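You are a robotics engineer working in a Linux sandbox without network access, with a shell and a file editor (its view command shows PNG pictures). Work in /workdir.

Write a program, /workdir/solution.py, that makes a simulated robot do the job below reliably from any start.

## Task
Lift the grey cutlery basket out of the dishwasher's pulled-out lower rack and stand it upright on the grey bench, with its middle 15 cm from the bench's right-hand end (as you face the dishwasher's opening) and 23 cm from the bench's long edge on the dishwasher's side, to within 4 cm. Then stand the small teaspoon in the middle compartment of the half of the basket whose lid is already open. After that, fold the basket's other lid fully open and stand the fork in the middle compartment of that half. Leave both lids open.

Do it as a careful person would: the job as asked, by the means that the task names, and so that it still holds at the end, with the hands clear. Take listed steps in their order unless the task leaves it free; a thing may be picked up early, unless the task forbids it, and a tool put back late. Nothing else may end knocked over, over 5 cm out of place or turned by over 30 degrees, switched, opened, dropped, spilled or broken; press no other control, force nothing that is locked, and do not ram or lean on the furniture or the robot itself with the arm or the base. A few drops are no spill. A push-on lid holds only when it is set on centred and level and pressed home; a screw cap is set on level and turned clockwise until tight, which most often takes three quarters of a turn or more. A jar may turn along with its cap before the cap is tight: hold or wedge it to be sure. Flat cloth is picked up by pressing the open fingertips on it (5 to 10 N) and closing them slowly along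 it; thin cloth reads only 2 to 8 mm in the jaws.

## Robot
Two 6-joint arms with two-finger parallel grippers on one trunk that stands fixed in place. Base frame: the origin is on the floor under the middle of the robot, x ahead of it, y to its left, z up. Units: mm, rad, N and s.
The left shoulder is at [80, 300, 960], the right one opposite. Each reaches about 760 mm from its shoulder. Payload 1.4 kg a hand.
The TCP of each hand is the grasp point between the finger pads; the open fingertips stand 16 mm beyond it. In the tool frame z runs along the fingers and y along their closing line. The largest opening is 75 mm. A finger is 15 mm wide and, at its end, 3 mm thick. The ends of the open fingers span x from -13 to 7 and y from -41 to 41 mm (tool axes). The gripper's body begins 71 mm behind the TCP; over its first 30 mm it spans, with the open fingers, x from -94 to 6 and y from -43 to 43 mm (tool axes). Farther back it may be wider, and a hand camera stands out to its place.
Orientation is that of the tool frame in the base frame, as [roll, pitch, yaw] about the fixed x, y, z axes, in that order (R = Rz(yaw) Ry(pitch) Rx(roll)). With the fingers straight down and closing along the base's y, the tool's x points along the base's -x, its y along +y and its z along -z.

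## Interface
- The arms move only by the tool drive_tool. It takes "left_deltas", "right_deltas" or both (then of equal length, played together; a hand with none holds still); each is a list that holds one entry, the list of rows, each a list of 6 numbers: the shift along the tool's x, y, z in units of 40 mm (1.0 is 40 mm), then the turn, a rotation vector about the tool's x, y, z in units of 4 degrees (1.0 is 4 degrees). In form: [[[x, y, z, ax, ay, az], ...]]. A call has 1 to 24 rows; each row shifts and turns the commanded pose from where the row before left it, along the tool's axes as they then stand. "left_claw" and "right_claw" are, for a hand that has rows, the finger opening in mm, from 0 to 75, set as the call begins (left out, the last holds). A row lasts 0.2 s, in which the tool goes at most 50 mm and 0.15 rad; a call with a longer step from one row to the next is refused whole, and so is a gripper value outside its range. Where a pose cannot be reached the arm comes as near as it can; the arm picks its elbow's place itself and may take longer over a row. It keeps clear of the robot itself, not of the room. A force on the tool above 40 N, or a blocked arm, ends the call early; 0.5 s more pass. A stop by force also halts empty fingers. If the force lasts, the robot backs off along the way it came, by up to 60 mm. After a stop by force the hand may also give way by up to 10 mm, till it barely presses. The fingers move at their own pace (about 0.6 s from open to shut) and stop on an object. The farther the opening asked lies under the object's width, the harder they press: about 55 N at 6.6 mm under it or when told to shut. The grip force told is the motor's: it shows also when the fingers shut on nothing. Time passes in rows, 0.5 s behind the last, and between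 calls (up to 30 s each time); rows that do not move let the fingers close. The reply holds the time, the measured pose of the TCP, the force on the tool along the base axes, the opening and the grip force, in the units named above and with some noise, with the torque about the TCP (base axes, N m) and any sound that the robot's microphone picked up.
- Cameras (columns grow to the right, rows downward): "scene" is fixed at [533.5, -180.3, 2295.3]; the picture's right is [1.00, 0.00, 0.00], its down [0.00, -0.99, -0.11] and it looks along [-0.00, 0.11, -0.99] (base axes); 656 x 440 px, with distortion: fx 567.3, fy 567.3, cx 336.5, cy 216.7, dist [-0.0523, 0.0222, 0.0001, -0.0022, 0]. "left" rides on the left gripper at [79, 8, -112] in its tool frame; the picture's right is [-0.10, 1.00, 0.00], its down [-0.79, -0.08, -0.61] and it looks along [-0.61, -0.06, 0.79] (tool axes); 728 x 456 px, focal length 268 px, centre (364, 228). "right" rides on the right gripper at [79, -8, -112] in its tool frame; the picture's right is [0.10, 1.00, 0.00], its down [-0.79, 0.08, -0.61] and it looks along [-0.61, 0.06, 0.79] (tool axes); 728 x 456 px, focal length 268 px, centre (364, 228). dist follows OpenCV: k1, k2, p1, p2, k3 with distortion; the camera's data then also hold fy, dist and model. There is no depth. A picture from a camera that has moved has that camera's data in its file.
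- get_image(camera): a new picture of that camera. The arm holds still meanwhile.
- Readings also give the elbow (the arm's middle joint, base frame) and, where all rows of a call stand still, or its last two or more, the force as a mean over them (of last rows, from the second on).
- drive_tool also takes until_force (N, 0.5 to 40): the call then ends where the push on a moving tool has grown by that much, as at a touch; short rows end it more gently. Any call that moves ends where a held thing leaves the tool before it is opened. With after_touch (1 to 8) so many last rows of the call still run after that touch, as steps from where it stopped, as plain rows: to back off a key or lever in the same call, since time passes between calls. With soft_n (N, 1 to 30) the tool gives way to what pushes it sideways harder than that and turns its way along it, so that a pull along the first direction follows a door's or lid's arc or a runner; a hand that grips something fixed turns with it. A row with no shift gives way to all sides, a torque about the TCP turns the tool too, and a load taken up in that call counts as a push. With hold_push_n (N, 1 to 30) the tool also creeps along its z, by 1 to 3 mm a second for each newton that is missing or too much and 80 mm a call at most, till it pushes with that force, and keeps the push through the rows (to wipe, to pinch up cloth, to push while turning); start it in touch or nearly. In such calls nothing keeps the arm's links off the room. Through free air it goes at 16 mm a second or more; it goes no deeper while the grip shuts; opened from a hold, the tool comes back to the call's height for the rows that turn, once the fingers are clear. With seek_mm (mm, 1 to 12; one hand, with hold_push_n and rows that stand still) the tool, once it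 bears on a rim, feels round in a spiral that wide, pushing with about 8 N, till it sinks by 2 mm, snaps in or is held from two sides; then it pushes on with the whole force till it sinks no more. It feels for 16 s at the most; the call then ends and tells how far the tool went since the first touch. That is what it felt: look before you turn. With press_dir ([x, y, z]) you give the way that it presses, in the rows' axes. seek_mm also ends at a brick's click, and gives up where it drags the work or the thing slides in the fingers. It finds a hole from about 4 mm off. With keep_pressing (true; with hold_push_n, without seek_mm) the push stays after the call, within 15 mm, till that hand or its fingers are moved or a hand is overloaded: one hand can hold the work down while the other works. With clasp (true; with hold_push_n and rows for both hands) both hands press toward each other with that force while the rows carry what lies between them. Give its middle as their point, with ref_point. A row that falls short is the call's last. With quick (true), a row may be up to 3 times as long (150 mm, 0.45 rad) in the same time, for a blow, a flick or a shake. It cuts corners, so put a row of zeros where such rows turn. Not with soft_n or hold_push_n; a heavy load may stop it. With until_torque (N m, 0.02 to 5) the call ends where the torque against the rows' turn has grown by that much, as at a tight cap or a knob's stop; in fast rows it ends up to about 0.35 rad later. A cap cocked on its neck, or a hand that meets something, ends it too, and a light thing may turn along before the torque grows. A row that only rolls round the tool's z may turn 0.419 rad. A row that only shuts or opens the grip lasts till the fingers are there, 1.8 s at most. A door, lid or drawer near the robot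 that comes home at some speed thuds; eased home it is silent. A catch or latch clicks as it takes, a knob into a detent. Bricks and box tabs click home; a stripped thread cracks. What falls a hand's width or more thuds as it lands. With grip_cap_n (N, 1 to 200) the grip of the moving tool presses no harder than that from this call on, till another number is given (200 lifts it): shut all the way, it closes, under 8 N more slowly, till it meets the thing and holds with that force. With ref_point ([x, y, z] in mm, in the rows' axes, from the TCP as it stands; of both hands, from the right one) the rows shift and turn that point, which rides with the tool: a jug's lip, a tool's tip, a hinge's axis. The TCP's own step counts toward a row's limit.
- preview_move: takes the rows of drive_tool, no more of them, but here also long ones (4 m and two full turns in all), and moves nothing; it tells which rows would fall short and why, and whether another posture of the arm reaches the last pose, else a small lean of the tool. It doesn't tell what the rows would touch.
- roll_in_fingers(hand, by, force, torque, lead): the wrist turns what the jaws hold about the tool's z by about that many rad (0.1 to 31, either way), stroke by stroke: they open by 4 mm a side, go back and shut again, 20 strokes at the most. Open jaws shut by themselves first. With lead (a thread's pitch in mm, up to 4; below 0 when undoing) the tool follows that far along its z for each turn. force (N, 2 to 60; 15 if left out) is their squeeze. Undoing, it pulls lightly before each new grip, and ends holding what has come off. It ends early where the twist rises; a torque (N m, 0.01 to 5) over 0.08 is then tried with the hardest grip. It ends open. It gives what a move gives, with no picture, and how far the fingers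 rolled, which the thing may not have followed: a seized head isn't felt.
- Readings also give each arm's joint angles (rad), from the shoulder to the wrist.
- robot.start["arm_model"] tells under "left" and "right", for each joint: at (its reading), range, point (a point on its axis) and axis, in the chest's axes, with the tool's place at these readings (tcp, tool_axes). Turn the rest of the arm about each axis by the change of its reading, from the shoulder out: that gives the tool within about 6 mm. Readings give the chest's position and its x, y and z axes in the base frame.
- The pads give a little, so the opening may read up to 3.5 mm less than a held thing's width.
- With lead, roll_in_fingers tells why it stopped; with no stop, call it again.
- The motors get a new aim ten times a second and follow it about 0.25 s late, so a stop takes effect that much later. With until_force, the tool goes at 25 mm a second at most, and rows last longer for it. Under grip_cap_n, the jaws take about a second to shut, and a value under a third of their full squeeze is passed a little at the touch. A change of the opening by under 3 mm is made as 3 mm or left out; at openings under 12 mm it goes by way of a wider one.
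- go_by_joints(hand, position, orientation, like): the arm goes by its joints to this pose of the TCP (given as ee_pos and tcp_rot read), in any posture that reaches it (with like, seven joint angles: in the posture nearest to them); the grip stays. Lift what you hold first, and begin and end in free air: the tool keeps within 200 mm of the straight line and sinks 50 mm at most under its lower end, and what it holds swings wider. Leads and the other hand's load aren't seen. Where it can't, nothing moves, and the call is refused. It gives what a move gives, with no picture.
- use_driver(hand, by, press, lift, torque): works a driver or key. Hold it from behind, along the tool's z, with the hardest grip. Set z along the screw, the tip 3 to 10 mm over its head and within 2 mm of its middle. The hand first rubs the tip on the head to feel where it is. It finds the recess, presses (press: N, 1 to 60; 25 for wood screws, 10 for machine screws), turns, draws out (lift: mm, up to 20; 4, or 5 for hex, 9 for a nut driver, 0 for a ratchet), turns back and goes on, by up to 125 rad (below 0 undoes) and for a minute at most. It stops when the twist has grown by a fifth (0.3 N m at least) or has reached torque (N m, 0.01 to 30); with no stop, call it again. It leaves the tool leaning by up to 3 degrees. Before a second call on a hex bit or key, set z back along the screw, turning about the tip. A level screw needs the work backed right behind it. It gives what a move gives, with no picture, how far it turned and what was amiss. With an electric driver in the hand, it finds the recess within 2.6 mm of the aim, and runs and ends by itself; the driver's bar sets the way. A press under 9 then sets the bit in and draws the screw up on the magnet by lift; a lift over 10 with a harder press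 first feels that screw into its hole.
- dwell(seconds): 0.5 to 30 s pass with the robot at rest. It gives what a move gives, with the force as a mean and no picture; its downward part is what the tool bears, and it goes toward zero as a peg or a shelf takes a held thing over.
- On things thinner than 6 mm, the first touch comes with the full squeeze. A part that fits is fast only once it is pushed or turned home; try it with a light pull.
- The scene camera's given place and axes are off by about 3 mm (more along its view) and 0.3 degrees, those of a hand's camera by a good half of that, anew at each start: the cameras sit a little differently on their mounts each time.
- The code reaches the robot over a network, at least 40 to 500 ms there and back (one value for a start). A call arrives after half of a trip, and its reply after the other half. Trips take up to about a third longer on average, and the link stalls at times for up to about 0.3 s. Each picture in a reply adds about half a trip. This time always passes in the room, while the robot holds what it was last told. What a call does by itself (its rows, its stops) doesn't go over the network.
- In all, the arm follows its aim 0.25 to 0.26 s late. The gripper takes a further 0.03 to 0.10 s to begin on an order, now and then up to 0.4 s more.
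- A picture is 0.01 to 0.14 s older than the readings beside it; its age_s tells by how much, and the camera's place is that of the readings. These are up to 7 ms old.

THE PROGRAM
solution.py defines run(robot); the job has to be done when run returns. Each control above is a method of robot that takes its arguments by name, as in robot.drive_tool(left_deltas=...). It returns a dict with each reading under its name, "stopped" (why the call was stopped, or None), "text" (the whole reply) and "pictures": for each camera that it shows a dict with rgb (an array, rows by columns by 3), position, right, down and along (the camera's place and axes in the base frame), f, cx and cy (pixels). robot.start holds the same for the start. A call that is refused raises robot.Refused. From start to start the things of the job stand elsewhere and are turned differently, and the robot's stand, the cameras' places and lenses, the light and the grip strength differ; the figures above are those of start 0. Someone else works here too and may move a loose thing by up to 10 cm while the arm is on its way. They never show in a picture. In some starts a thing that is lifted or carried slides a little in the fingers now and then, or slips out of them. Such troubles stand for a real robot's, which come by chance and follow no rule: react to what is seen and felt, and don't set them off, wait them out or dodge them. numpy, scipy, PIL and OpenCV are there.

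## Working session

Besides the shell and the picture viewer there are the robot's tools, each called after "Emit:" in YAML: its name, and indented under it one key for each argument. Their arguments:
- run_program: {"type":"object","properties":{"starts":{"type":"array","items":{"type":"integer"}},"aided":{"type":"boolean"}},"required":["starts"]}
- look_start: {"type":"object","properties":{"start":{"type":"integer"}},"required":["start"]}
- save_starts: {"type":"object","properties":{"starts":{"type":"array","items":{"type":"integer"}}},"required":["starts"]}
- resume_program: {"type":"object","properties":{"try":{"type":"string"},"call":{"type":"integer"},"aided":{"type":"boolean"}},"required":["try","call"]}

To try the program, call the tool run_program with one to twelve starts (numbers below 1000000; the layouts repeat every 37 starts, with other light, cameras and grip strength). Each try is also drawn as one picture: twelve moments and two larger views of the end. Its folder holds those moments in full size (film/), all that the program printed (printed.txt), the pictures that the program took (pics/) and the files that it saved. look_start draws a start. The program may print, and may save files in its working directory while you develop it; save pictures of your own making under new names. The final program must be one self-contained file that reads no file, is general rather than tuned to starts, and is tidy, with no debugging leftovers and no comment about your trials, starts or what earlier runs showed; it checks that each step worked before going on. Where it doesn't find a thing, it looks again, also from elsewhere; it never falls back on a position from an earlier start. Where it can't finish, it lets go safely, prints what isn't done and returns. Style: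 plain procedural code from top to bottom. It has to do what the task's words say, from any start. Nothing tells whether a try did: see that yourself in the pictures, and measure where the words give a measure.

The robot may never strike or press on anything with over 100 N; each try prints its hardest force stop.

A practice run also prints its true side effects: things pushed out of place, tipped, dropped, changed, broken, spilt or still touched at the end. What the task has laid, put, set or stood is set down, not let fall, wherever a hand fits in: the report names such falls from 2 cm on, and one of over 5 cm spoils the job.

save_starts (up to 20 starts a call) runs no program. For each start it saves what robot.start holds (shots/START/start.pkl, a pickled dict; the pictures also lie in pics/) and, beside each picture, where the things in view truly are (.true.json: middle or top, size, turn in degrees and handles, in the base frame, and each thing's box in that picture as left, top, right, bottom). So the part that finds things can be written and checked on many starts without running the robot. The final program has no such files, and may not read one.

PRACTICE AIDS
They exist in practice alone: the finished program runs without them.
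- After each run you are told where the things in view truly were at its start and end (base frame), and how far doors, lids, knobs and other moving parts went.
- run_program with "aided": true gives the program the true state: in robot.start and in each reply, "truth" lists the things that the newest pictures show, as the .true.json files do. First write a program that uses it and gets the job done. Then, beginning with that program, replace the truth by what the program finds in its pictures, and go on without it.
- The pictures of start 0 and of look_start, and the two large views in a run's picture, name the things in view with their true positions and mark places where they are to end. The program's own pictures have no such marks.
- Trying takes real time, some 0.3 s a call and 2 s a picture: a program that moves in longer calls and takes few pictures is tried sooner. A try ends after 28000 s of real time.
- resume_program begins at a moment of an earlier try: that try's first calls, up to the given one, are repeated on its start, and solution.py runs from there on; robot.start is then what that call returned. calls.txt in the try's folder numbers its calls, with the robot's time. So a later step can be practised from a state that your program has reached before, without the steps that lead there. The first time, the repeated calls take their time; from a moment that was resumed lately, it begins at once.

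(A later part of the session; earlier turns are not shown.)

```bash
cd /workdir && ls parts dev runs | head -150 && wc -l parts/* && grep -h RESULT runs/028_*/printed.txt | sort
```

```text
dev:
a1.py
a2.py
a3.py
a4.py
base.py
baskets.pkl
c008.pkl
cams007.pkl
cut.pkl
e1.py
e2.py
e3.py
e4.py
e5.py
ed.py
fake.py
fit007.pkl
hfit.py
kin0.py
load.py
log_tail.py
mk.sh
mont.py
new_standing.py
parts_013
parts_015
parts_016
parts_019
r008.pkl
t1.py
t10.py
t100.py
t101.py
t102.py
t11.py
t12.py
t13.py
t14.py
t15.py
t16.py
t17.py
t18.py
t19.py
t2.py
t20.py
t21.py
t22.py
t23.py
t24.py
t25.py
t26.py
t27.py
t28.py
t29.py
t3.py
t30.py
t31.py
t32.py
t33.py
t34.py
t35.py
t36.py
t37.py
t38.py
t39.py
t4.py
t40.py
t41.py
t42.py
t43.py
t44.py
t45.py
t46.py
t5.py
t50.py
t51.py
t52.py
t53.py
t54.py
t6.py
t60.py
t61.py
t62.py
t63.py
t64.py
t65.py
t66.py
t67.py
t7.py
t70.py
t71.py
t72.py
t73.py
t74.py
t75.py
t76.py
t77.py
t78.py
t79.py
t8.py
t80.py
t81.py
t82.py
t83.py
t84.py
t85.py
t86.py
t87.py
t88.py
t9.py
t90.py
t91.py
t92.py
t93.py
t94.py
t95.py
t96.py
t97.py
tab.py
track_cases.pkl
v1.py
v2.py
v3.py
v4.py
v5.py
v6.py
v7.py
v8.py
v9.py
viz.py
vp.py
x_grip.py
x_grip2.py
x_slide.py

parts:
00_head.py
10_geometry.py
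20_vision.py
25_cutlery.py
30_planning.py
40_motion.py
45_looking.py
50_basket.py
55_lids.py
60_cutlery.py
90_run.py

runs:
   53 parts/00_head.py
  124 parts/10_geometry.py
  249 parts/20_vision.py
  101 parts/25_cutlery.py
  184 parts/30_planning.py
  193 parts/40_motion.py
  185 parts/45_looking.py
  222 parts/50_basket.py
   43 parts/55_lids.py
  268 parts/60_cutlery.py
   62 parts/90_run.py
 1684 total
RESULT -28 56 rest (0, 14.0) [6.7] [6.7, (9, 19.0), 6.7, 'the left arm cannot follow the line ']
RESULT -28 56 rest (13, 21.0) [2.0] [1.7, (87, 48.0), 1.7, 1.7]
RESULT -28 56 rest (13, 21.0) [6.6] [1.5, (85, 41.0), 1.5, 1.5]
RESULT -28 56 rest (13, 21.0) [6.8] [1.5, (86, 40.0), 1.5, 1.5]
RESULT -28 56 rest (13, 21.0) [6.8] [6.8, (13, 22.0), 0.8, 'the left arm was stopped: stopped in row 1 (left hand): the held thing left sink_to_touch']
RESULT -28 56 rest (13, 21.0) [6.8] [6.8, (13, 22.0), 1.6, 1.6]
RESULT -28 56 rest (13, 21.0) [6.8] [6.8, (13, 25.0), 6.5, 6.5]
RESULT -28 56 rest (13, 21.0) [6.9] [6.9, (9, 21.0), 6.9, 'the left arm cannot follow the line ']
RESULT -28 56 rest (13, 21.0) [7.0] [7.0, (1, 16.0), 7.0, 7.0]
RESULT -28 56 rest (13, 21.0) [7.0] [7.0, (13, 24.0), 1.2, 1.2]
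RESULT -28 56 rest (13, 21.0) [7.0] [7.0, (7, 20.0), 7.0, 7.0]
RESULT -28 56 rest (13, 21.0) [7.0] [7.0, (9, 20.0), 0.0, 'the left arm was stopped: stopped in row 1 (left hand): the held thing left ']
RESULT -28 56 rest (176, 22.0) [7.2] [7.2, (167, 30.0), 7.2, 7.2]
RESULT -28 56 rest (176, 22.0) [7.5] [7.5, (174, 27.0), 7.5, 7.5]
RESULT -28 56 rest (176, 22.0) [7.5] [7.5, (174, 28.0), 7.5, 7.5]
RESULT -28 56 rest (176, 22.0) [7.6] [7.6, (174, 27.0), 7.6, 7.6]
RESULT -28 56 rest (18, 23.0) [6.7] ['the left arm was stopped: stopped in row 7 (left hand): the held thing left pick_up']
RESULT -28 56 rest (18, 23.0) [6.7] [6.7, (15, 24.0), 6.7, 6.7]
RESULT -28 56 rest (18, 23.0) [6.8] [6.8, (11, 22.0), 6.6, 6.6]
RESULT -28 56 rest (18, 23.0) [6.8] [6.8, (11, 23.0), 6.8, 6.8]
RESULT -28 56 rest (18, 23.0) [6.9] [6.8, (13, 23.0), 6.8, 6.8]
RESULT -28 56 rest (18, 23.0) [7.0] [1.5, (92, 40.0), 1.5, 1.5]
RESULT -28 56 rest (18, 23.0) [7.0] [6.9, (5, 21.0), 6.9, 6.9]
RESULT -28 56 rest (18, 23.0) [7.0] [7.0, (6, 20.0), 7.0, 7.0]
RESULT -37 56 rest (0, 14.0) [7.4] [7.4, (4, 19.0), 7.4, 'the left arm cannot follow the line ']
RESULT -37 56 rest (0, 14.0) [7.6] [7.6, (1, 17.0), 7.4, 7.4]
RESULT -37 56 rest (0, 14.0) [7.6] [7.6, (2, 19.0), 7.4, 7.4]
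RESULT -37 56 rest (13, 21.0) [6.8] [1.4, (86, 39.0), 1.4, 1.4]
RESULT -37 56 rest (13, 21.0) [6.8] [1.4, (87, 39.0), 1.4, 1.4]
RESULT -37 56 rest (13, 21.0) [6.8] [6.8, (10, 21.0), 6.8, 6.8]
RESULT -37 56 rest (13, 21.0) [6.8] [6.8, (14, 26.0), 0.8, 0.8]
RESULT -37 56 rest (13, 21.0) [7.0] [7.0, (10, 21.0), 7.0, 7.0]
RESULT -37 56 rest (13, 21.0) [7.0] [7.0, (12, 22.0), 7.0, 7.0]
RESULT -37 56 rest (13, 21.0) [7.2] [7.0, (10, 20.0), 7.0, 7.0]
RESULT -37 56 rest (150, 42.0) [2.0] [2.0, (85, 45.0), 2.0, 2.0]
RESULT -37 56 rest (176, 22.0) [7.8] [7.8, (175, 25.0), 7.8, 7.8]
RESULT -37 56 rest (176, 22.0) [7.8] [7.8, (176, 24.0), 7.8, 7.8]
RESULT -37 56 rest (176, 22.0) [7.9] [7.9, (175, 24.0), 7.5, 7.5]
RESULT -37 56 rest (18, 23.0) [7.2] ['the left arm was stopped: stopped in row 6 (left hand): the held thing left pick_up']
RESULT -37 56 rest (18, 23.0) [7.2] ['the left arm was stopped: stopped in row 6 (left hand): the held thing left pick_up']
RESULT -37 56 rest (18, 23.0) [7.2] [7.2, (11, 21.0), 7.2, 7.2]
RESULT -37 56 rest (18, 23.0) [7.2] [7.2, (12, 21.0), 7.0, 7.0]
RESULT -37 56 rest (5, 16.0) [7.2] [7.2, (2, 17.0), 7.2, 7.2]
RESULT -37 56 rest (5, 16.0) [7.3] [7.3, (1, 18.0), 7.3, 7.3]
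RESULT -37 56 rest (5, 16.0) [7.4] [7.4, (2, 17.0), 7.0, 7.0]
RESULT -37 56 rest (5, 16.0) [7.4] [7.4, (2, 18.0), 7.4, 7.4]
RESULT -37 56 rest (5, 16.0) [7.5] [7.1, (4, 20.0), 7.1, 7.1]
RESULT -37 66 rest (0, 14.0) [7.0] [7.0, (5, 27.0), 7.0, 7.0]
RESULT -37 66 rest (0, 14.0) [7.2] [7.2, (4, 17.0), 7.2, 7.2]
RESULT -37 66 rest (13, 21.0) [6.7] [1.5, (87, 49.0), 1.5, 1.5]
RESULT -37 66 rest (13, 21.0) [6.8] [6.8, (6, 20.0), 6.8, 6.8]
RESULT -37 66 rest (13, 21.0) [7.0] [7.0, (10, 20.0), 6.9, 6.9]
RESULT -37 66 rest (13, 21.0) [7.0] [7.0, (13, 23.0), 7.0, 7.0]
RESULT -37 66 rest (13, 21.0) [7.0] [7.0, (5, 19.0), 7.0, 7.0]
RESULT -37 66 rest (13, 21.0) [7.1] [7.0, (9, 22.0), 7.0, 7.0]
RESULT -37 66 rest (13, 21.0) [7.1] [7.1, (8, 21.0), 7.1, 7.1]
RESULT -37 66 rest (13, 21.0) [7.2] [7.0, (9, 20.0), 7.0, 7.0]
RESULT -37 66 rest (150, 42.0) [1.9] [1.9, (86, 48.0), 1.9, 1.9]
RESULT -37 66 rest (155, 40.0) [1.7] [1.7, (90, 40.0), 1.7, 1.7]
RESULT -37 66 rest (155, 40.0) [2.0] ['the left arm was stopped: stopped in row 1 (left hand): the held thing left pick_up/glide']
RESULT -37 66 rest (176, 22.0) [7.8] [7.8, (176, 25.0), 7.8, 7.8]
RESULT -37 66 rest (176, 22.0) [8.1] [8.1, (174, 26.0), 8.1, 8.1]
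RESULT -37 66 rest (18, 23.0) [6.8] [6.8, (16, 24.0), 6.8, 6.8]
RESULT -37 66 rest (18, 23.0) [6.9] [6.9, (15, 24.0), 6.9, 6.9]
RESULT -37 66 rest (18, 23.0) [6.9] [6.9, (18, 26.0), 6.7, 6.7]
RESULT -37 66 rest (18, 23.0) [7.0] [7.0, (17, 25.0), 7.0, 6.7]
RESULT -37 66 rest (18, 23.0) [7.2] [7.0, (13, 22.0), 7.0, 7.0]
RESULT -37 66 rest (18, 23.0) [7.3] [7.2, (18, 24.0), 7.2, 7.2]
RESULT -37 66 rest (5, 16.0) [1.5] [1.5, (91, 38.0), 1.5, 'the left arm cannot follow the line ']
RESULT -37 66 rest (5, 16.0) [7.3] [7.3, (5, 21.0), 7.3, 7.3]
RESULT -48 56 rest (0, 14.0) [7.5] [7.5, (13, 23.0), 7.5, 7.5]
RESULT -48 56 rest (0, 14.0) [7.7] [7.7, (1, 17.0), 7.7, 7.7]
RESULT -48 56 rest (0, 14.0) [7.8] [7.8, (1, 15.0), 7.8, 7.8]
RESULT -48 56 rest (0, 14.0) [7.8] [7.8, (2, 17.0), 7.7, 7.7]
RESULT -48 56 rest (0, 14.0) [7.8] [7.8, (2, 17.0), 7.8, 7.8]
RESULT -48 56 rest (0, 14.0) [7.8] [7.8, (5, 27.0), 7.8, 7.8]
RESULT -48 56 rest (0, 14.0) [8.0] [8.0, (4, 21.0), 8.0, 8.0]
RESULT -48 56 rest (13, 21.0) [2.6] [2.6, (86, 42.0), 2.6, 2.6]
RESULT -48 56 rest (13, 21.0) [7.0] ['the left arm was stopped: stopped in row 5 (left hand): the held thing left pick_up']
RESULT -48 56 rest (13, 21.0) [7.0] [6.7, (13, 23.0), 7.7, 7.4]
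RESULT -48 56 rest (13, 21.0) [7.2] ['the left arm was stopped: stopped in row 7 (left hand): the held thing left pick_up']
RESULT -48 56 rest (13, 21.0) [7.5] [7.7, (13, 22.0), 7.7, 7.5]
RESULT -48 56 rest (13, 21.0) [7.6] [0.8, (88, 30.0), 0.8, 0.8]
RESULT -48 56 rest (13, 21.0) [7.7] [7.7, (12, 25.0), 7.7, 7.7]
RESULT -48 56 rest (176, 22.0) [8.2] [8.2, (158, 65.0), 8.2, 8.2]
RESULT -48 56 rest (176, 22.0) [8.2] [8.2, (176, 23.0), 8.2, 8.2]
RESULT -48 56 rest (176, 22.0) [8.2] [8.5, (156, 70.0), 8.5, 8.2]
RESULT -48 56 rest (176, 22.0) [8.3] [8.3, (175, 27.0), 8.1, 8.1]
RESULT -48 56 rest (18, 23.0) [7.5] [2.3, (89, 41.0), 2.3, 2.3]
RESULT -48 56 rest (18, 23.0) [7.7] [7.7, (20, 27.0), 7.7, 1.2]
RESULT -48 56 rest (5, 16.0) [7.7] [7.7, (3, 15.0), 7.7, 7.7]
RESULT -48 56 rest (5, 16.0) [7.7] [7.7, (4, 20.0), 7.7, 'the left arm cannot follow the line ']
RESULT -48 56 rest (5, 16.0) [7.7] [7.7, (6, 19.0), 7.7, 7.7]
RESULT -48 56 rest (5, 16.0) [7.7] [7.7, (6, 21.0), 7.7, 7.7]
```

```bash
cd /workdir && cat parts/00_head* parts/10_geometry* parts/60_cutlery* parts/90_run*
```

```text
"""Moves the cutlery basket from the dishwasher to the bench and stands the teaspoon and the fork in it.

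Lengths are in mm, angles in rad, and a pose is a 4 x 4 matrix in the robot's base frame.
"""
import cv2
import numpy as np
from numpy.linalg import inv, norm
from scipy.optimize import least_squares
from scipy.spatial.transform import Rotation

DEG = np.pi / 180

# The robot.
SIDE = {'left': -1, 'right': 1}
UPPER_ARM, FOREARM, WRIST_LINK, HAND_LINK = 264, np.array([245., 0, 60]), 74, np.array([44, 0, 166.3])
JOINT_LOW = np.array([-2.583, -1.536, 0.035, -1.536, 0.035, -2.059])
JOINT_HIGH = np.array([3.019, 2.059, 3.054, 1.536, 3.107, 2.059])
FRICTION = np.array([0.12, 0.33, 0.3, 0.22, 0.24, 0.27]) * DEG
FINGERTIP = np.array([-3., 0, 16])
EMPTY, ON_EDGE = 0.35, 4  # openings read with nothing in the jaws, and with cutlery that has rolled onto its edge
OFFSET_SPREAD = np.array([0.6, 3, 4, 5, 2, 3]) * DEG
PARKED = np.array([0, -45, 112, 78, 90, 0]) * DEG
AT_WORK = np.array([0, 28, 103, 49, 90, 0]) * DEG

# The furniture.
BENCH_TOP, BENCH_WIDTH = 710, 730
RACK_FLOOR, RACK_GRIP_HEIGHT = 837, 1020

# The basket, in its own frame: origin under its middle, y along its handle, x toward the half that is shut at first.
BAR_MIDDLE, BAR_BOW, POST = 213.3, 13.5, 106.5
HINGE, LID_WIDTH, TAB_END, LID_OPEN = (12, 128), 70, 79, 86 * DEG
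BOTH_OPEN = {1: LID_OPEN, -1: LID_OPEN}
LIFT, HOP, SAG, LEANS = 200, 45, 30, np.array([0, 3, 6, 8]) * DEG

# The cutlery as it lies, from the handle's end to the head: place along it, half width, height of its edge.
CUTLERY = {
    'teaspoon': np.array([[-70, 2.5, 4], [-67, 4.5, 3.5], [-56, 5, 3], [-40, 4.8, 4], [-10, 3.2, 9], [12, 2.6, 13], [20, 2.8, 11.5],
                          [24, 4.8, 10.5], [30, 11, 9], [38, 14.2, 8.5], [46, 14.7, 8.5], [55, 13.2, 8.5], [63, 9.8, 9], [68, 5.5, 9],
                          [70, 1, 8.5]]),
    'fork': np.array([[-97.5, 2.3, 5], [-94, 6, 4.5], [-80, 6.3, 3], [-50, 6.2, 5.5], [-20, 4.8, 9.5], [5, 3.2, 12], [15, 3.7, 13],
                      [25, 7, 12], [35, 11, 10], [45, 12.7, 6.5], [60, 13, 2.5], [80, 12.2, 10], [97.5, 10.7, 21]]),
}
END_GRIPS, RELAY_GRIPS = {'teaspoon': [-48], 'fork': [-72, -56]}, {'teaspoon': [-48, -25], 'fork': [-56, -25]}
HALF = {'teaspoon': -1, 'fork': 1}

NO_LOAD = np.zeros((0, 4))
NOW, ARM, WORLD = {}, {}, {}  # the newest readings, each arm's state, and what is known of the room


class Setback(Exception):
    """A step did not go as it should."""


# ---------------------------------------------------------------- geometry and kinematics

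def turn(axis, angle):
    """Rotation matrices about the x, y or z axis (0, 1, 2), for one angle or many."""
    c, s = np.cos(angle), np.sin(angle)
    i, j = (axis + 1) % 3, (axis + 2) % 3
    rot = np.zeros(np.shape(angle) + (3, 3))
    rot[..., axis, axis] = 1
    rot[..., i, i], rot[..., i, j], rot[..., j, i], rot[..., j, j] = c, -s, s, c
    return rot


def spin(vector):
    return Rotation.from_rotvec(vector).as_matrix()


def spin_vector(rot):
    return Rotation.from_matrix(rot).as_rotvec()


def unit(v):
    return v / norm(v, axis=-1, keepdims=True)


def heading(v):
    return np.arctan2(v[1], v[0])


def pose_of(position, rot=np.eye(3)):
    pose = np.zeros(np.broadcast_shapes(np.shape(position)[:-1], rot.shape[:-2]) + (4, 4))
    pose[..., :3, :3], pose[..., :3, 3], pose[..., 3, 3] = rot, position, 1
    return pose


def upright(position, yaw):
    return pose_of(position, turn(2, yaw))


def shifted(pose, shift):
    """The pose moved along the base axes."""
    return pose_of(pose[..., :3, 3] + shift, pose[..., :3, :3])


def backed(poses, distance):
    """Tool poses drawn back along the fingers."""
    return poses @ pose_of([0, 0, -distance])


def raised(poses, heights):
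    """Ways straight up from each of the poses."""
    return np.stack([shifted(poses, [0, 0, height]) for height in heights], -3)


def combinations(*values):
    return [grid.ravel() for grid in np.meshgrid(*values, indexing='ij')]


def apply(pose, points):
    return np.asarray(points, float) @ pose[:3, :3].T + pose[:3, 3]


def apply_each(poses, points):
    return points @ poses[:, :3, :3].transpose(0, 2, 1) + poses[:, None, :3, 3]


def pointing(yaw, pitch, roll=0.0):
    """Tool axes with the fingers along yaw and pitched down; at no roll the camera is underneath."""
    return turn(2, yaw) @ turn(1, pitch + np.pi / 2) @ turn(2, roll)


def between(start, end, step=25.0, turn_step=0.07):
    """Poses along the straight way from start to end, the end included."""
    twist = spin_vector(end[:3, :3] @ start[:3, :3].T)
    shift = end[:3, 3] - start[:3, 3]
    count = int(max(norm(shift) / step, norm(twist) / turn_step)) + 1
    part = np.arange(1, count + 1)[:, None] / count
    return pose_of(start[:3, 3] + part * shift, spin(part * twist) @ start[:3, :3])


def bows(start, end, count, spread):
    """Ways from start to end: the straight one, then ever more bowed ones; spread is for x, y, z and yaw."""
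    straight = between(start, end, 20, 0.08)
    swell = np.sin(np.linspace(0, np.pi, len(straight) + 1)[1:])[:, None]
    bow = np.random.default_rng(0).normal(size=(count, 1, 4)) * spread * np.linspace(0, 1, count)[:, None, None] * swell
    return pose_of(straight[:, :3, 3] + bow[..., :3], turn(2, bow[..., 3]) @ straight[:, :3, :3])


def links(hand, q):
    """Tool pose, and the shoulder, elbow, wrist and hand joints, for joint angles of shape (..., 6)."""
    side = SIDE[hand]
    swing = turn(2, side * q[..., 0])
    shoulder = [60, -300 * side, 960] + swing @ [20, 0, 0]
    elbow = shoulder + swing @ turn(1, q[..., 1]) @ [0, 0, UPPER_ARM]
    wrist = elbow + swing @ turn(1, q[..., 1] + q[..., 2] - np.pi / 2) @ FOREARM
    bend = swing @ turn(1, q[..., 1] + q[..., 2] + q[..., 3] - np.pi / 2)
    knuckle = wrist + bend @ [WRIST_LINK, 0, 0]
    rot = bend @ turn(2, side * (np.pi / 2 - q[..., 4])) @ turn(0, side * q[..., 5]) @ turn(1, np.pi / 2)
    return pose_of(knuckle + rot @ HAND_LINK, rot), shoulder, elbow, wrist, knuckle, bend[..., 2]


def tool_at(hand, q):
    return links(hand, q)[0]


def joints_for(hand, pose):
    """Joint angles for tool poses of shape (..., 4, 4); NaN where the arm is too short."""
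    side = SIDE[hand]
    x, y, z = np.moveaxis(pose[..., :3, 3] - pose[..., :3, :3] @ HAND_LINK - [60, -300 * side, 960], -1, 0)
    swing = np.arctan2(y, x)
    rot = turn(2, -swing) @ pose[..., :3, :3] @ turn(1, -np.pi / 2)
    yaw = np.arcsin(np.clip(rot[..., 1, 0], -1, 1))
    pitch = np.arctan2(-rot[..., 2, 0], rot[..., 0, 0])
    rest = turn(2, -yaw) @ turn(1, -pitch) @ rot
    out, up = np.hypot(x, y) - 20 - WRIST_LINK * np.cos(pitch), z + WRIST_LINK * np.sin(pitch)
    lower = norm(FOREARM)
    cos = (out ** 2 + up ** 2 - UPPER_ARM ** 2 - lower ** 2) / (2 * UPPER_ARM * lower)
    fold = np.arccos(np.where(np.abs(cos) <= 1, cos, np.nan))
    lift = np.arctan2(out, up) - np.arctan2(lower * np.sin(fold), UPPER_ARM + lower * np.cos(fold))
    elbow = fold + np.arctan2(FOREARM[2], FOREARM[0])
    wrist = (pitch - lift - elbow + 1.5 * np.pi) % (2 * np.pi) - np.pi
    roll = np.arctan2(rest[..., 2, 1], rest[..., 1, 1])
    return np.stack([side * swing, lift, elbow, wrist, np.pi / 2 - side * yaw, side * roll], -1)


# ---------------------------------------------------------------- the cutlery

def piece_grips(places, slopes):
    """Tool poses in a lying piece's frame, with the fingertips and nothing else on the bench at places along it.

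    The fingers point toward the head and down by the slopes.
    """
    place, slope, roll = combinations(places, np.array(slopes) * DEG, [np.pi, 0])
    grips = pose_of(np.c_[place, 0 * place, 7 * np.abs(np.cos(slope))], pointing(0 * slope, slope, roll)) @ pose_of(-FINGERTIP)
    balls = hand_balls(0)[16:]
    return grips[(apply_each(grips, balls[:, :3])[..., 2] - balls[:, 3] - 0.08 * norm(balls[:, :3] - FINGERTIP, axis=1)).min(1) > 0]


def end_grips(name):
    """Grips near the handle's end, from which the piece can be lowered into the basket."""
    return piece_grips(END_GRIPS[name], [56, 48, 64, 74])


def relay_grips(name):
    """Grips for laying the piece elsewhere."""
    return piece_grips(RELAY_GRIPS[name], [48, 56, 64, 74, 82, 90, 98, 106, 116, 124, 132])


def head_of(name):
    return CUTLERY[name][-1] * [1, 0, 1]


def pick_marks(hand, name, places, grips):
    """Marks for taking or laying the piece at each place with each grip; at a pinch the fingers may push the other piece aside."""
    poses, skip = (places[:, None] @ grips).reshape(-1, 4, 4), CUTLERY if WORLD['setbacks'] > 3 else [name]
    return ease(hand, raised(poses, (-12, 40, 90)), obstacles(hand, skip=('bench', *skip)), 50).reshape(len(places), -1)


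def poised(name, poses):
    """Tool poses from which the piece goes into the basket: over its half's rim, well away from lid and handle."""
    return shifted(poses, WORLD['basket'][:3, :3] @ [25 * HALF[name], 0, 150])


def plan_standing(hand, name, grip, rounds=3):
    """The mark and the tool's pose in the basket's frame at which the piece, so gripped, stands best in its compartment.

    A try tells how the piece leans and is turned, and where its head is; each round scatters new tries round the best ones.
    The head is aimed at the outer part of the compartment, because it tends to droop inward in the fingers.
    It counts against a pose if the hand's camera does not see the piece or the basket's handle on the way.
    """
    random, boxes, load = np.random.default_rng(0), obstacles(hand, skip=('bench',)), carried(name, grip)
    low, high = np.array([[-0.35, -0.35, -3.5, 46, -10, 7], [0.35, 0.35, 3.5, 58, 10, 17]])
    tries = random.uniform(low, high, (2500, 6))
    for done in range(rounds + 1):
        rot = spin(tries[:, :3] * [1, 1, 0]) @ turn(2, tries[:, 2]) @ turn(1, np.pi / 2)
        poses = WORLD['basket'] @ pose_of(tries[:, 3:] * [HALF[name], 1, 1] - rot @ head_of(name), rot) @ grip
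        ways = np.concatenate([raised(poses, range(0, 126, 25)), poised(name, poses[:, None])], 1) if done else poses[:, None]
        marks = ease(hand, ways, boxes, 24, load) - 5 * ~handle_in_view(hand, poised(name, poses)) - 3 * (grip[2, 0] < 0)
        best = np.argsort(10 * np.square(tries[:, :2]).sum(1) - 0.15 * tries[:, 3] + 0.2 * tries[:, 5] - marks)[:8]
        scatter = random.normal(size=(12, 8, 6)) * np.linspace(0, 0.8 ** done, 12)[:, None, None] * [0.08, 0.08, 0.25, 4, 5, 3]
        tries = np.clip(tries[best] + scatter, low, high).reshape(-1, 6)
    return marks[best[0]], inv(WORLD['basket']) @ poses[best[0]]


def standing_options(name):
    """(mark, hand, grip) for the ways to stand the piece in the basket that are about as good as the best, which is first."""
    options = [(plan_standing(hand, name, grip)[0], hand, grip) for hand in SIDE for grip in end_grips(name)]
    options.sort(key=lambda option: -option[0])
    return [option for option in options if option[0] > min(options[0][0] - 1.5, 9)]


def sight_held_piece(hand):
    """Looks how the piece sits in the hand, and notes that if it shows clearly; gives the picture."""
    name, grip = ARM[hand]['holds'], ARM[hand]['grip']
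    check_grip(hand, name)
    cam = look(hand)
    tool = cam['pose'] @ inv(ARM[hand]['mount'])
    pose, strength = track_piece(cam, name, tool @ inv(grip), apply(grip, FINGERTIP), [7, 1.5, 0.5, 0.01, 0.004, 0.025])
    change = inv(tool @ inv(grip)) @ pose  #D
    print('in hand', round(float(strength), 2), change[:3, 3], spin_vector(change[:3, :3]) / DEG)  #D
    if strength > 0.4:
        note_hold(hand, name, inv(pose) @ tool)
    return cam


def pick_up(hand, name, hold, skew=np.eye(4)):
    """Takes the piece from the bench."""
    park(other(hand))
    lying, grip = WORLD['lying'][name], skew @ hold
    over = shifted(lying @ grip, [0, 0, 70])
    set_claw(hand, 75)
    cam = look_from(hand, (over @ ARM[hand]['mount'])[:3, 3], apply(lying, CUTLERY[name][[0, -1]] * [1.1, 0, 1]), joints_to_reach(hand, over))
    finds = [pose for merit, kind, pose in find_cutlery(cam, lying[:3, 3], 130, 7) if kind == name and merit > 0.22]
    if not finds:
        del WORLD['lying'][name]
        raise Setback('the %s is not where it was' % name)
    WORLD['lying'][name] = lying = finds[0]
    print(name, 'seen', lying[:3, 3], heading(lying[:, 0]) / DEG)  #D
    if pick_marks(hand, name, lying[None], grip[None]).max() < 0:
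        raise Setback('the %s cannot be taken that way' % name)
    travel(hand, shifted(lying @ grip, [0, 0, 45]), claw=50)
    glide(hand, shifted(lying @ grip, [0, 0, 24]), step=12, within=1.5)
    lying, strength = track_piece(look(hand), name, WORLD['lying'].pop(name), np.zeros(3), [4, 3, 1.5, 1e-3, 1e-3, 0.03])
    print(name, 'tracked', lying[:3, 3], heading(lying[:, 0]) / DEG, strength)  #D
    if strength < 0.06:
        raise Setback('the %s is not where it was' % name)
    glide(hand, shifted(lying @ grip, [0, 0, 14]), step=12, within=1.5)
    sink_to_touch(hand, 48, BENCH_TOP + grip[2, 3])
    show(hand, 'touch')  #D
    take_hold(hand, name, hold)
    print('sits', (inv(lying) @ tool_now(hand))[:3, 3], grip[:3, 3], NOW[hand + '_opening'])  #D
    glide(hand, shifted(tool_aimed(hand), [0, 0, 80]), step=12)
    sight_held_piece(hand)


def lay_down(hand, place):
    name, pose = ARM[hand]['holds'], place @ ARM[hand]['grip']
    travel(hand, shifted(pose, [0, 0, 60]))
    glide(hand, shifted(pose, [0, 0, 22]), step=12)
    check_grip(hand, name)
    sink_to_touch(hand, 60, pose[2, 3])
    let_go(hand, 40)
    WORLD['lying'][name] = place
    glide(hand, shifted(tool_aimed(hand), [0, 0, 70]), step=15, within=None)


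def taking_marks(hand, name):
    """For each relay grip, the best mark for taking the piece where it lies, and the skew at which the hand comes for it.

    The closing fingers turn the piece by that skew and may roll it over, so a skew never gets a good mark.
    """
    lying, grips, angles = WORLD['lying'][name], relay_grips(name), np.arange(-45, 46, 15)[:, None]
    tips = (grips @ pose_of(FINGERTIP))[:, :3, 3]
    skews = upright(tips, angles * DEG) @ pose_of(-tips)
    marks = pick_marks(hand, name, lying[None], (skews @ grips).reshape(-1, 4, 4)).reshape(len(angles), -1)
    room = room_to_stand(name, lying @ skews.reshape(-1, 4, 4)).reshape(marks.shape)
    marks = np.minimum(marks, np.where(angles, 11, 36)) - 0.1 * np.abs(angles) - np.maximum(min(room_to_stand(name, lying[None])[0], 5) - room, 0)
    return marks.max(0), skews[marks.argmax(0), range(len(grips))]


def best_relay(name, places, ready):
    """The mark, hand, grip, skew and place for laying the piece at one of the places; ready marks each for what follows."""
    lying, grips, plans = WORLD['lying'][name], relay_grips(name), []
    awkward = 8 * np.abs(grips[:, 0, 2]) + 3 * ((grips @ pose_of(FINGERTIP))[:, 0, 3] > -40) + whim(len(grips))
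    for hand in SIDE:
        taking, skews = taking_marks(hand, name)
        laying = np.minimum(pick_marks(hand, name, places, grips), 36)
        marks = np.minimum(np.minimum(taking, laying), ready[:, None])
        worth = marks + 0.3 * (taking + laying) + 0.7 * np.minimum(ready, 50)[:, None] - awkward - 100 * (marks < 3)
        place, grip = np.unravel_index(np.argmax(worth - 0.02 * norm(places[:, None, :3, 3] - lying[:3, 3], axis=2)), worth.shape)
        plans.append((marks[place, grip], hand, grips[grip], skews[grip], places[place]))
    return max(plans, key=lambda plan: plan[0])


def free_places(name, step, turn_step):
    """Poses on the bench with room for the piece."""
    x, y, yaw = combinations(np.arange(60, 480, step), np.arange(60, 700, step), np.arange(0, 360, turn_step) * DEG)
    places = WORLD['bench'] @ upright(np.c_[x, y, 0 * x], yaw)
    return places[room_to_stand(name, places) > 36]


def ready_places(name, options):
    """The places from which one of the options takes the piece most easily, and their marks."""
    places = free_places(name, 15, 5)
    marks = np.max([pick_marks(hand, name, places, grip[None])[:, 0] for _, hand, grip in options[:3]], 0)
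    best = np.argsort(-marks)[:150]
    return places[best], marks[best]


def plan_relay(name, places, ready):
    """Like best_relay; where no grip will do for that, for a place on the way."""
    direct = best_relay(name, places, ready)
    if direct[0] > min(10, 0.5 * ready.max()):
        return direct
    midway, grips = free_places(name, 60, 30), relay_grips(name)
    onward = [np.minimum(pick_marks(hand, name, midway, grips), np.minimum(pick_marks(hand, name, places, grips), ready[:, None]).max(0))
              for hand in SIDE]
    return max(direct, best_relay(name, midway, np.max(onward, (0, 2)) - 4), key=lambda plan: plan[0])


def make_room(name, first_stand):
    """Lays the piece elsewhere if the basket would be set down on it, or would make it hard to take."""
    later = {'basket': WORLD['stand'], 'lids': BOTH_OPEN, 'standing': {'teaspoon': -1} if name == 'fork' else {}}
    feet, balls = (inv([first_stand, WORLD['stand']]), np.array([(81, 113, 30)] * 2)), balls_of(name)[:, :3]
    room = box_distance(feet, apply(WORLD['lying'][name], balls)).min()
    now = max(taking_marks(hand, name)[0].max() for hand in SIDE)
    then = max(supposing(later, taking_marks, hand, name)[0].max() for hand in SIDE)
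    print('room for', name, now, then, room)  #D
    if room < 12 or then < min(now - 5, 18):
        places = supposing(later, free_places, name, 60, 30)
        ready = np.max([supposing(later, pick_marks, hand, name, places, relay_grips(name)) for hand in SIDE], (0, 2))
        free = np.minimum(room_to_stand(name, places), box_distance(feet, apply_each(places, balls)).min(1))
        mark, hand, grip, skew, place = best_relay(name, places, np.minimum(ready, free) - 10)
        print('early relay', name, mark, hand, place[:3, 3], heading(place[:, 0]) / DEG, grip[:3, 2], heading(skew[:, 0]) / DEG)  #D
        if mark > (0 if room < 12 else then):
            pick_up(hand, name, grip, skew)
            lay_down(hand, place)
        elif room < 0:
            raise Setback('the %s lies where the basket is to stand' % name)


def poise_piece(hand):
    """Brings the held piece over its compartment; gives the tool's pose in the basket's frame at which it will stand there."""
    name = ARM[hand]['holds']
    within_basket = plan_standing(hand, name, ARM[hand]['grip'])[1]
    measure_basket(hand, poised(name, WORLD['basket'] @ within_basket))
    check_grip(hand, name)
    travel(hand, poised(name, WORLD['basket'] @ within_basket))
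    cam = sight_held_piece(hand)
    if handle_in_view(hand, tool_now(hand)[None])[0]:
        confirm_basket(cam)
    mark, within_basket = plan_standing(hand, name, ARM[hand]['grip'], 6)
    print('standing', mark, within_basket[:3, 3])  #D
    if mark < -3 or NOW[hand + '_opening'] < ON_EDGE:
        raise Setback('the %s does not fit in as it is held' % name)
    travel(hand, poised(name, WORLD['basket'] @ within_basket), within=None)
    glide(hand, shifted(WORLD['basket'] @ within_basket, [0, 0, 135]), step=12)
    if handle_in_view(hand, tool_now(hand)[None])[0]:
        note_basket(look(hand))
    return within_basket


def put_in_basket(hand):
    """Lowers the held piece, head first, to the floor of its compartment and leaves it there."""
    name = ARM[hand]['holds']
    within_basket = poise_piece(hand)
    check_grip(hand, name)
    pose = WORLD['basket'] @ within_basket
    for height in (125, 90, 50, 15):
        glide(hand, shifted(pose, [0, 0, height]), step=10, within=1.5 if height > 50 else None)
        show(hand, 'foot %s' % apply(inv(WORLD['basket']) @ held_pose(hand), head_of(name)))  #D
        if lag(hand) > 12:
            raise Setback('the %s meets something on its way in' % name)
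    slipped = NOW[hand + '_opening'] < EMPTY
    if not slipped:
        sink_to_touch(hand, 56, pose[2, 3])
        foot = apply(inv(WORLD['basket']) @ held_pose(hand), head_of(name))
        show(hand, 'touch %s' % foot)  #D
        if (np.abs(foot - [41 * HALF[name], 0, 7]) > [38, 28, 19]).any():
            raise Setback('the %s is not on the floor of its compartment' % name)
    let_go(hand, 24)
    glide(hand, shifted(pose, [0, 0, 125]), step=10, within=None)
    if not (slipped and find_piece(name)):
        WORLD['standing'][name] = HALF[name]


def stand_piece(name):
    """Sees to it that the piece stands in the middle compartment of its half."""
    relaid = False
    for _ in range(4):
        if name in WORLD['standing']:
            return
        if name not in WORLD['lying'] and not find_piece(name):
            raise Setback('the %s is not to be seen on the bench' % name)
        place_basket()
        options = standing_options(name)
        marks = np.minimum([pick_marks(hand, name, WORLD['lying'][name][None], grip[None]).max() for _, hand, grip in options], 30)
        print(name, 'options', ' '.join('%.0f%s%.0f/%.0f%s' % (m, h[0], np.arcsin(-g[2, 2]) / DEG, apply(g, FINGERTIP)[0], 'u' if g[2, 0] < 0 else '') for m, h, g in options), np.array(marks))  #D
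        able = marks > (3 if relaid else 12)
        if able.any():
            _, hand, grip = options[np.argmax(marks + 2 * np.array([option[0] for option in options]) + whim(len(options)) + 100 * able)]
            pick_up(hand, name, grip)
            put_in_basket(hand)
        else:
            mark, hand, grip, skew, place = plan_relay(name, *ready_places(name, options))
            print('relay', name, mark, hand, place[:3, 3], heading(place[:, 0]) / DEG, grip[:3, 2], heading(skew[:, 0]) / DEG)  #D
            if mark < 0:
                del WORLD['lying'][name]
                raise Setback('the %s is out of reach' % name)
            pick_up(hand, name, grip, skew)
            lay_down(hand, place)
            relaid = True
    raise Setback('the %s is not in the basket' % name)
# ---------------------------------------------------------------- the job

def get_bearings():
    """Surveys the room, calibrates both arms, and notes where the cutlery lies."""
    survey()
    for hand in SIDE:
        look(hand)
    for name in CUTLERY:
        if name not in WORLD['lying']:
            find_piece(name)


def check_the_end():
    """Makes sure that the lids are still open and the basket in its place."""
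    for half in (1, -1):
        open_lid(half)
    place_basket()


def recover():
    for hand in SIDE:
        for _ in range(3):
            try:
                come_free(hand)
                break
            except Exception as trouble:
                print('While coming free:', trouble)


def attempt(step, *args):
    """Runs a step, and after a setback again; tells whether it was done."""
    for setbacks in range(10):
        WORLD['setbacks'] = setbacks
        try:
            step(*args)
            return True
        except Exception as trouble:
            print('Setback:', trouble)
            _note(trouble)  #D
            recover()
    return False


def run(robot):
    NOW.update(robot.start)
    WORLD.update(robot=robot, aside=0, lying={}, standing={}, lids={1: 0, -1: LID_OPEN})
    for hand in SIDE:
        mount = inv(read_pose(hand)) @ camera_of(robot.start, hand)['pose']
        ARM[hand] = {'offset': np.zeros(6), 'sightings': [], 'mount': mount, 'claw': 75, 'holds': None, 'load': NO_LOAD, 'trail': []}
        rest_where_it_is(hand)
    steps = [('find the dishwasher, the basket and the bench', get_bearings),
             ('stand the basket on the bench', place_basket),
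             ('see that the first lid is open', open_lid, -1),
             ('stand the teaspoon in the basket', stand_piece, 'teaspoon'),
             ('open the second lid', open_lid, 1),
             ('stand the fork in the basket', stand_piece, 'fork'),
             ('check the result', check_the_end)]
    while steps and attempt(*steps[0][1:]):
        steps.pop(0)
    for hand in SIDE:
        attempt(park, hand)
    print('Not done: ' + '; '.join(step[0] for step in steps) if steps else 'Done.')
```

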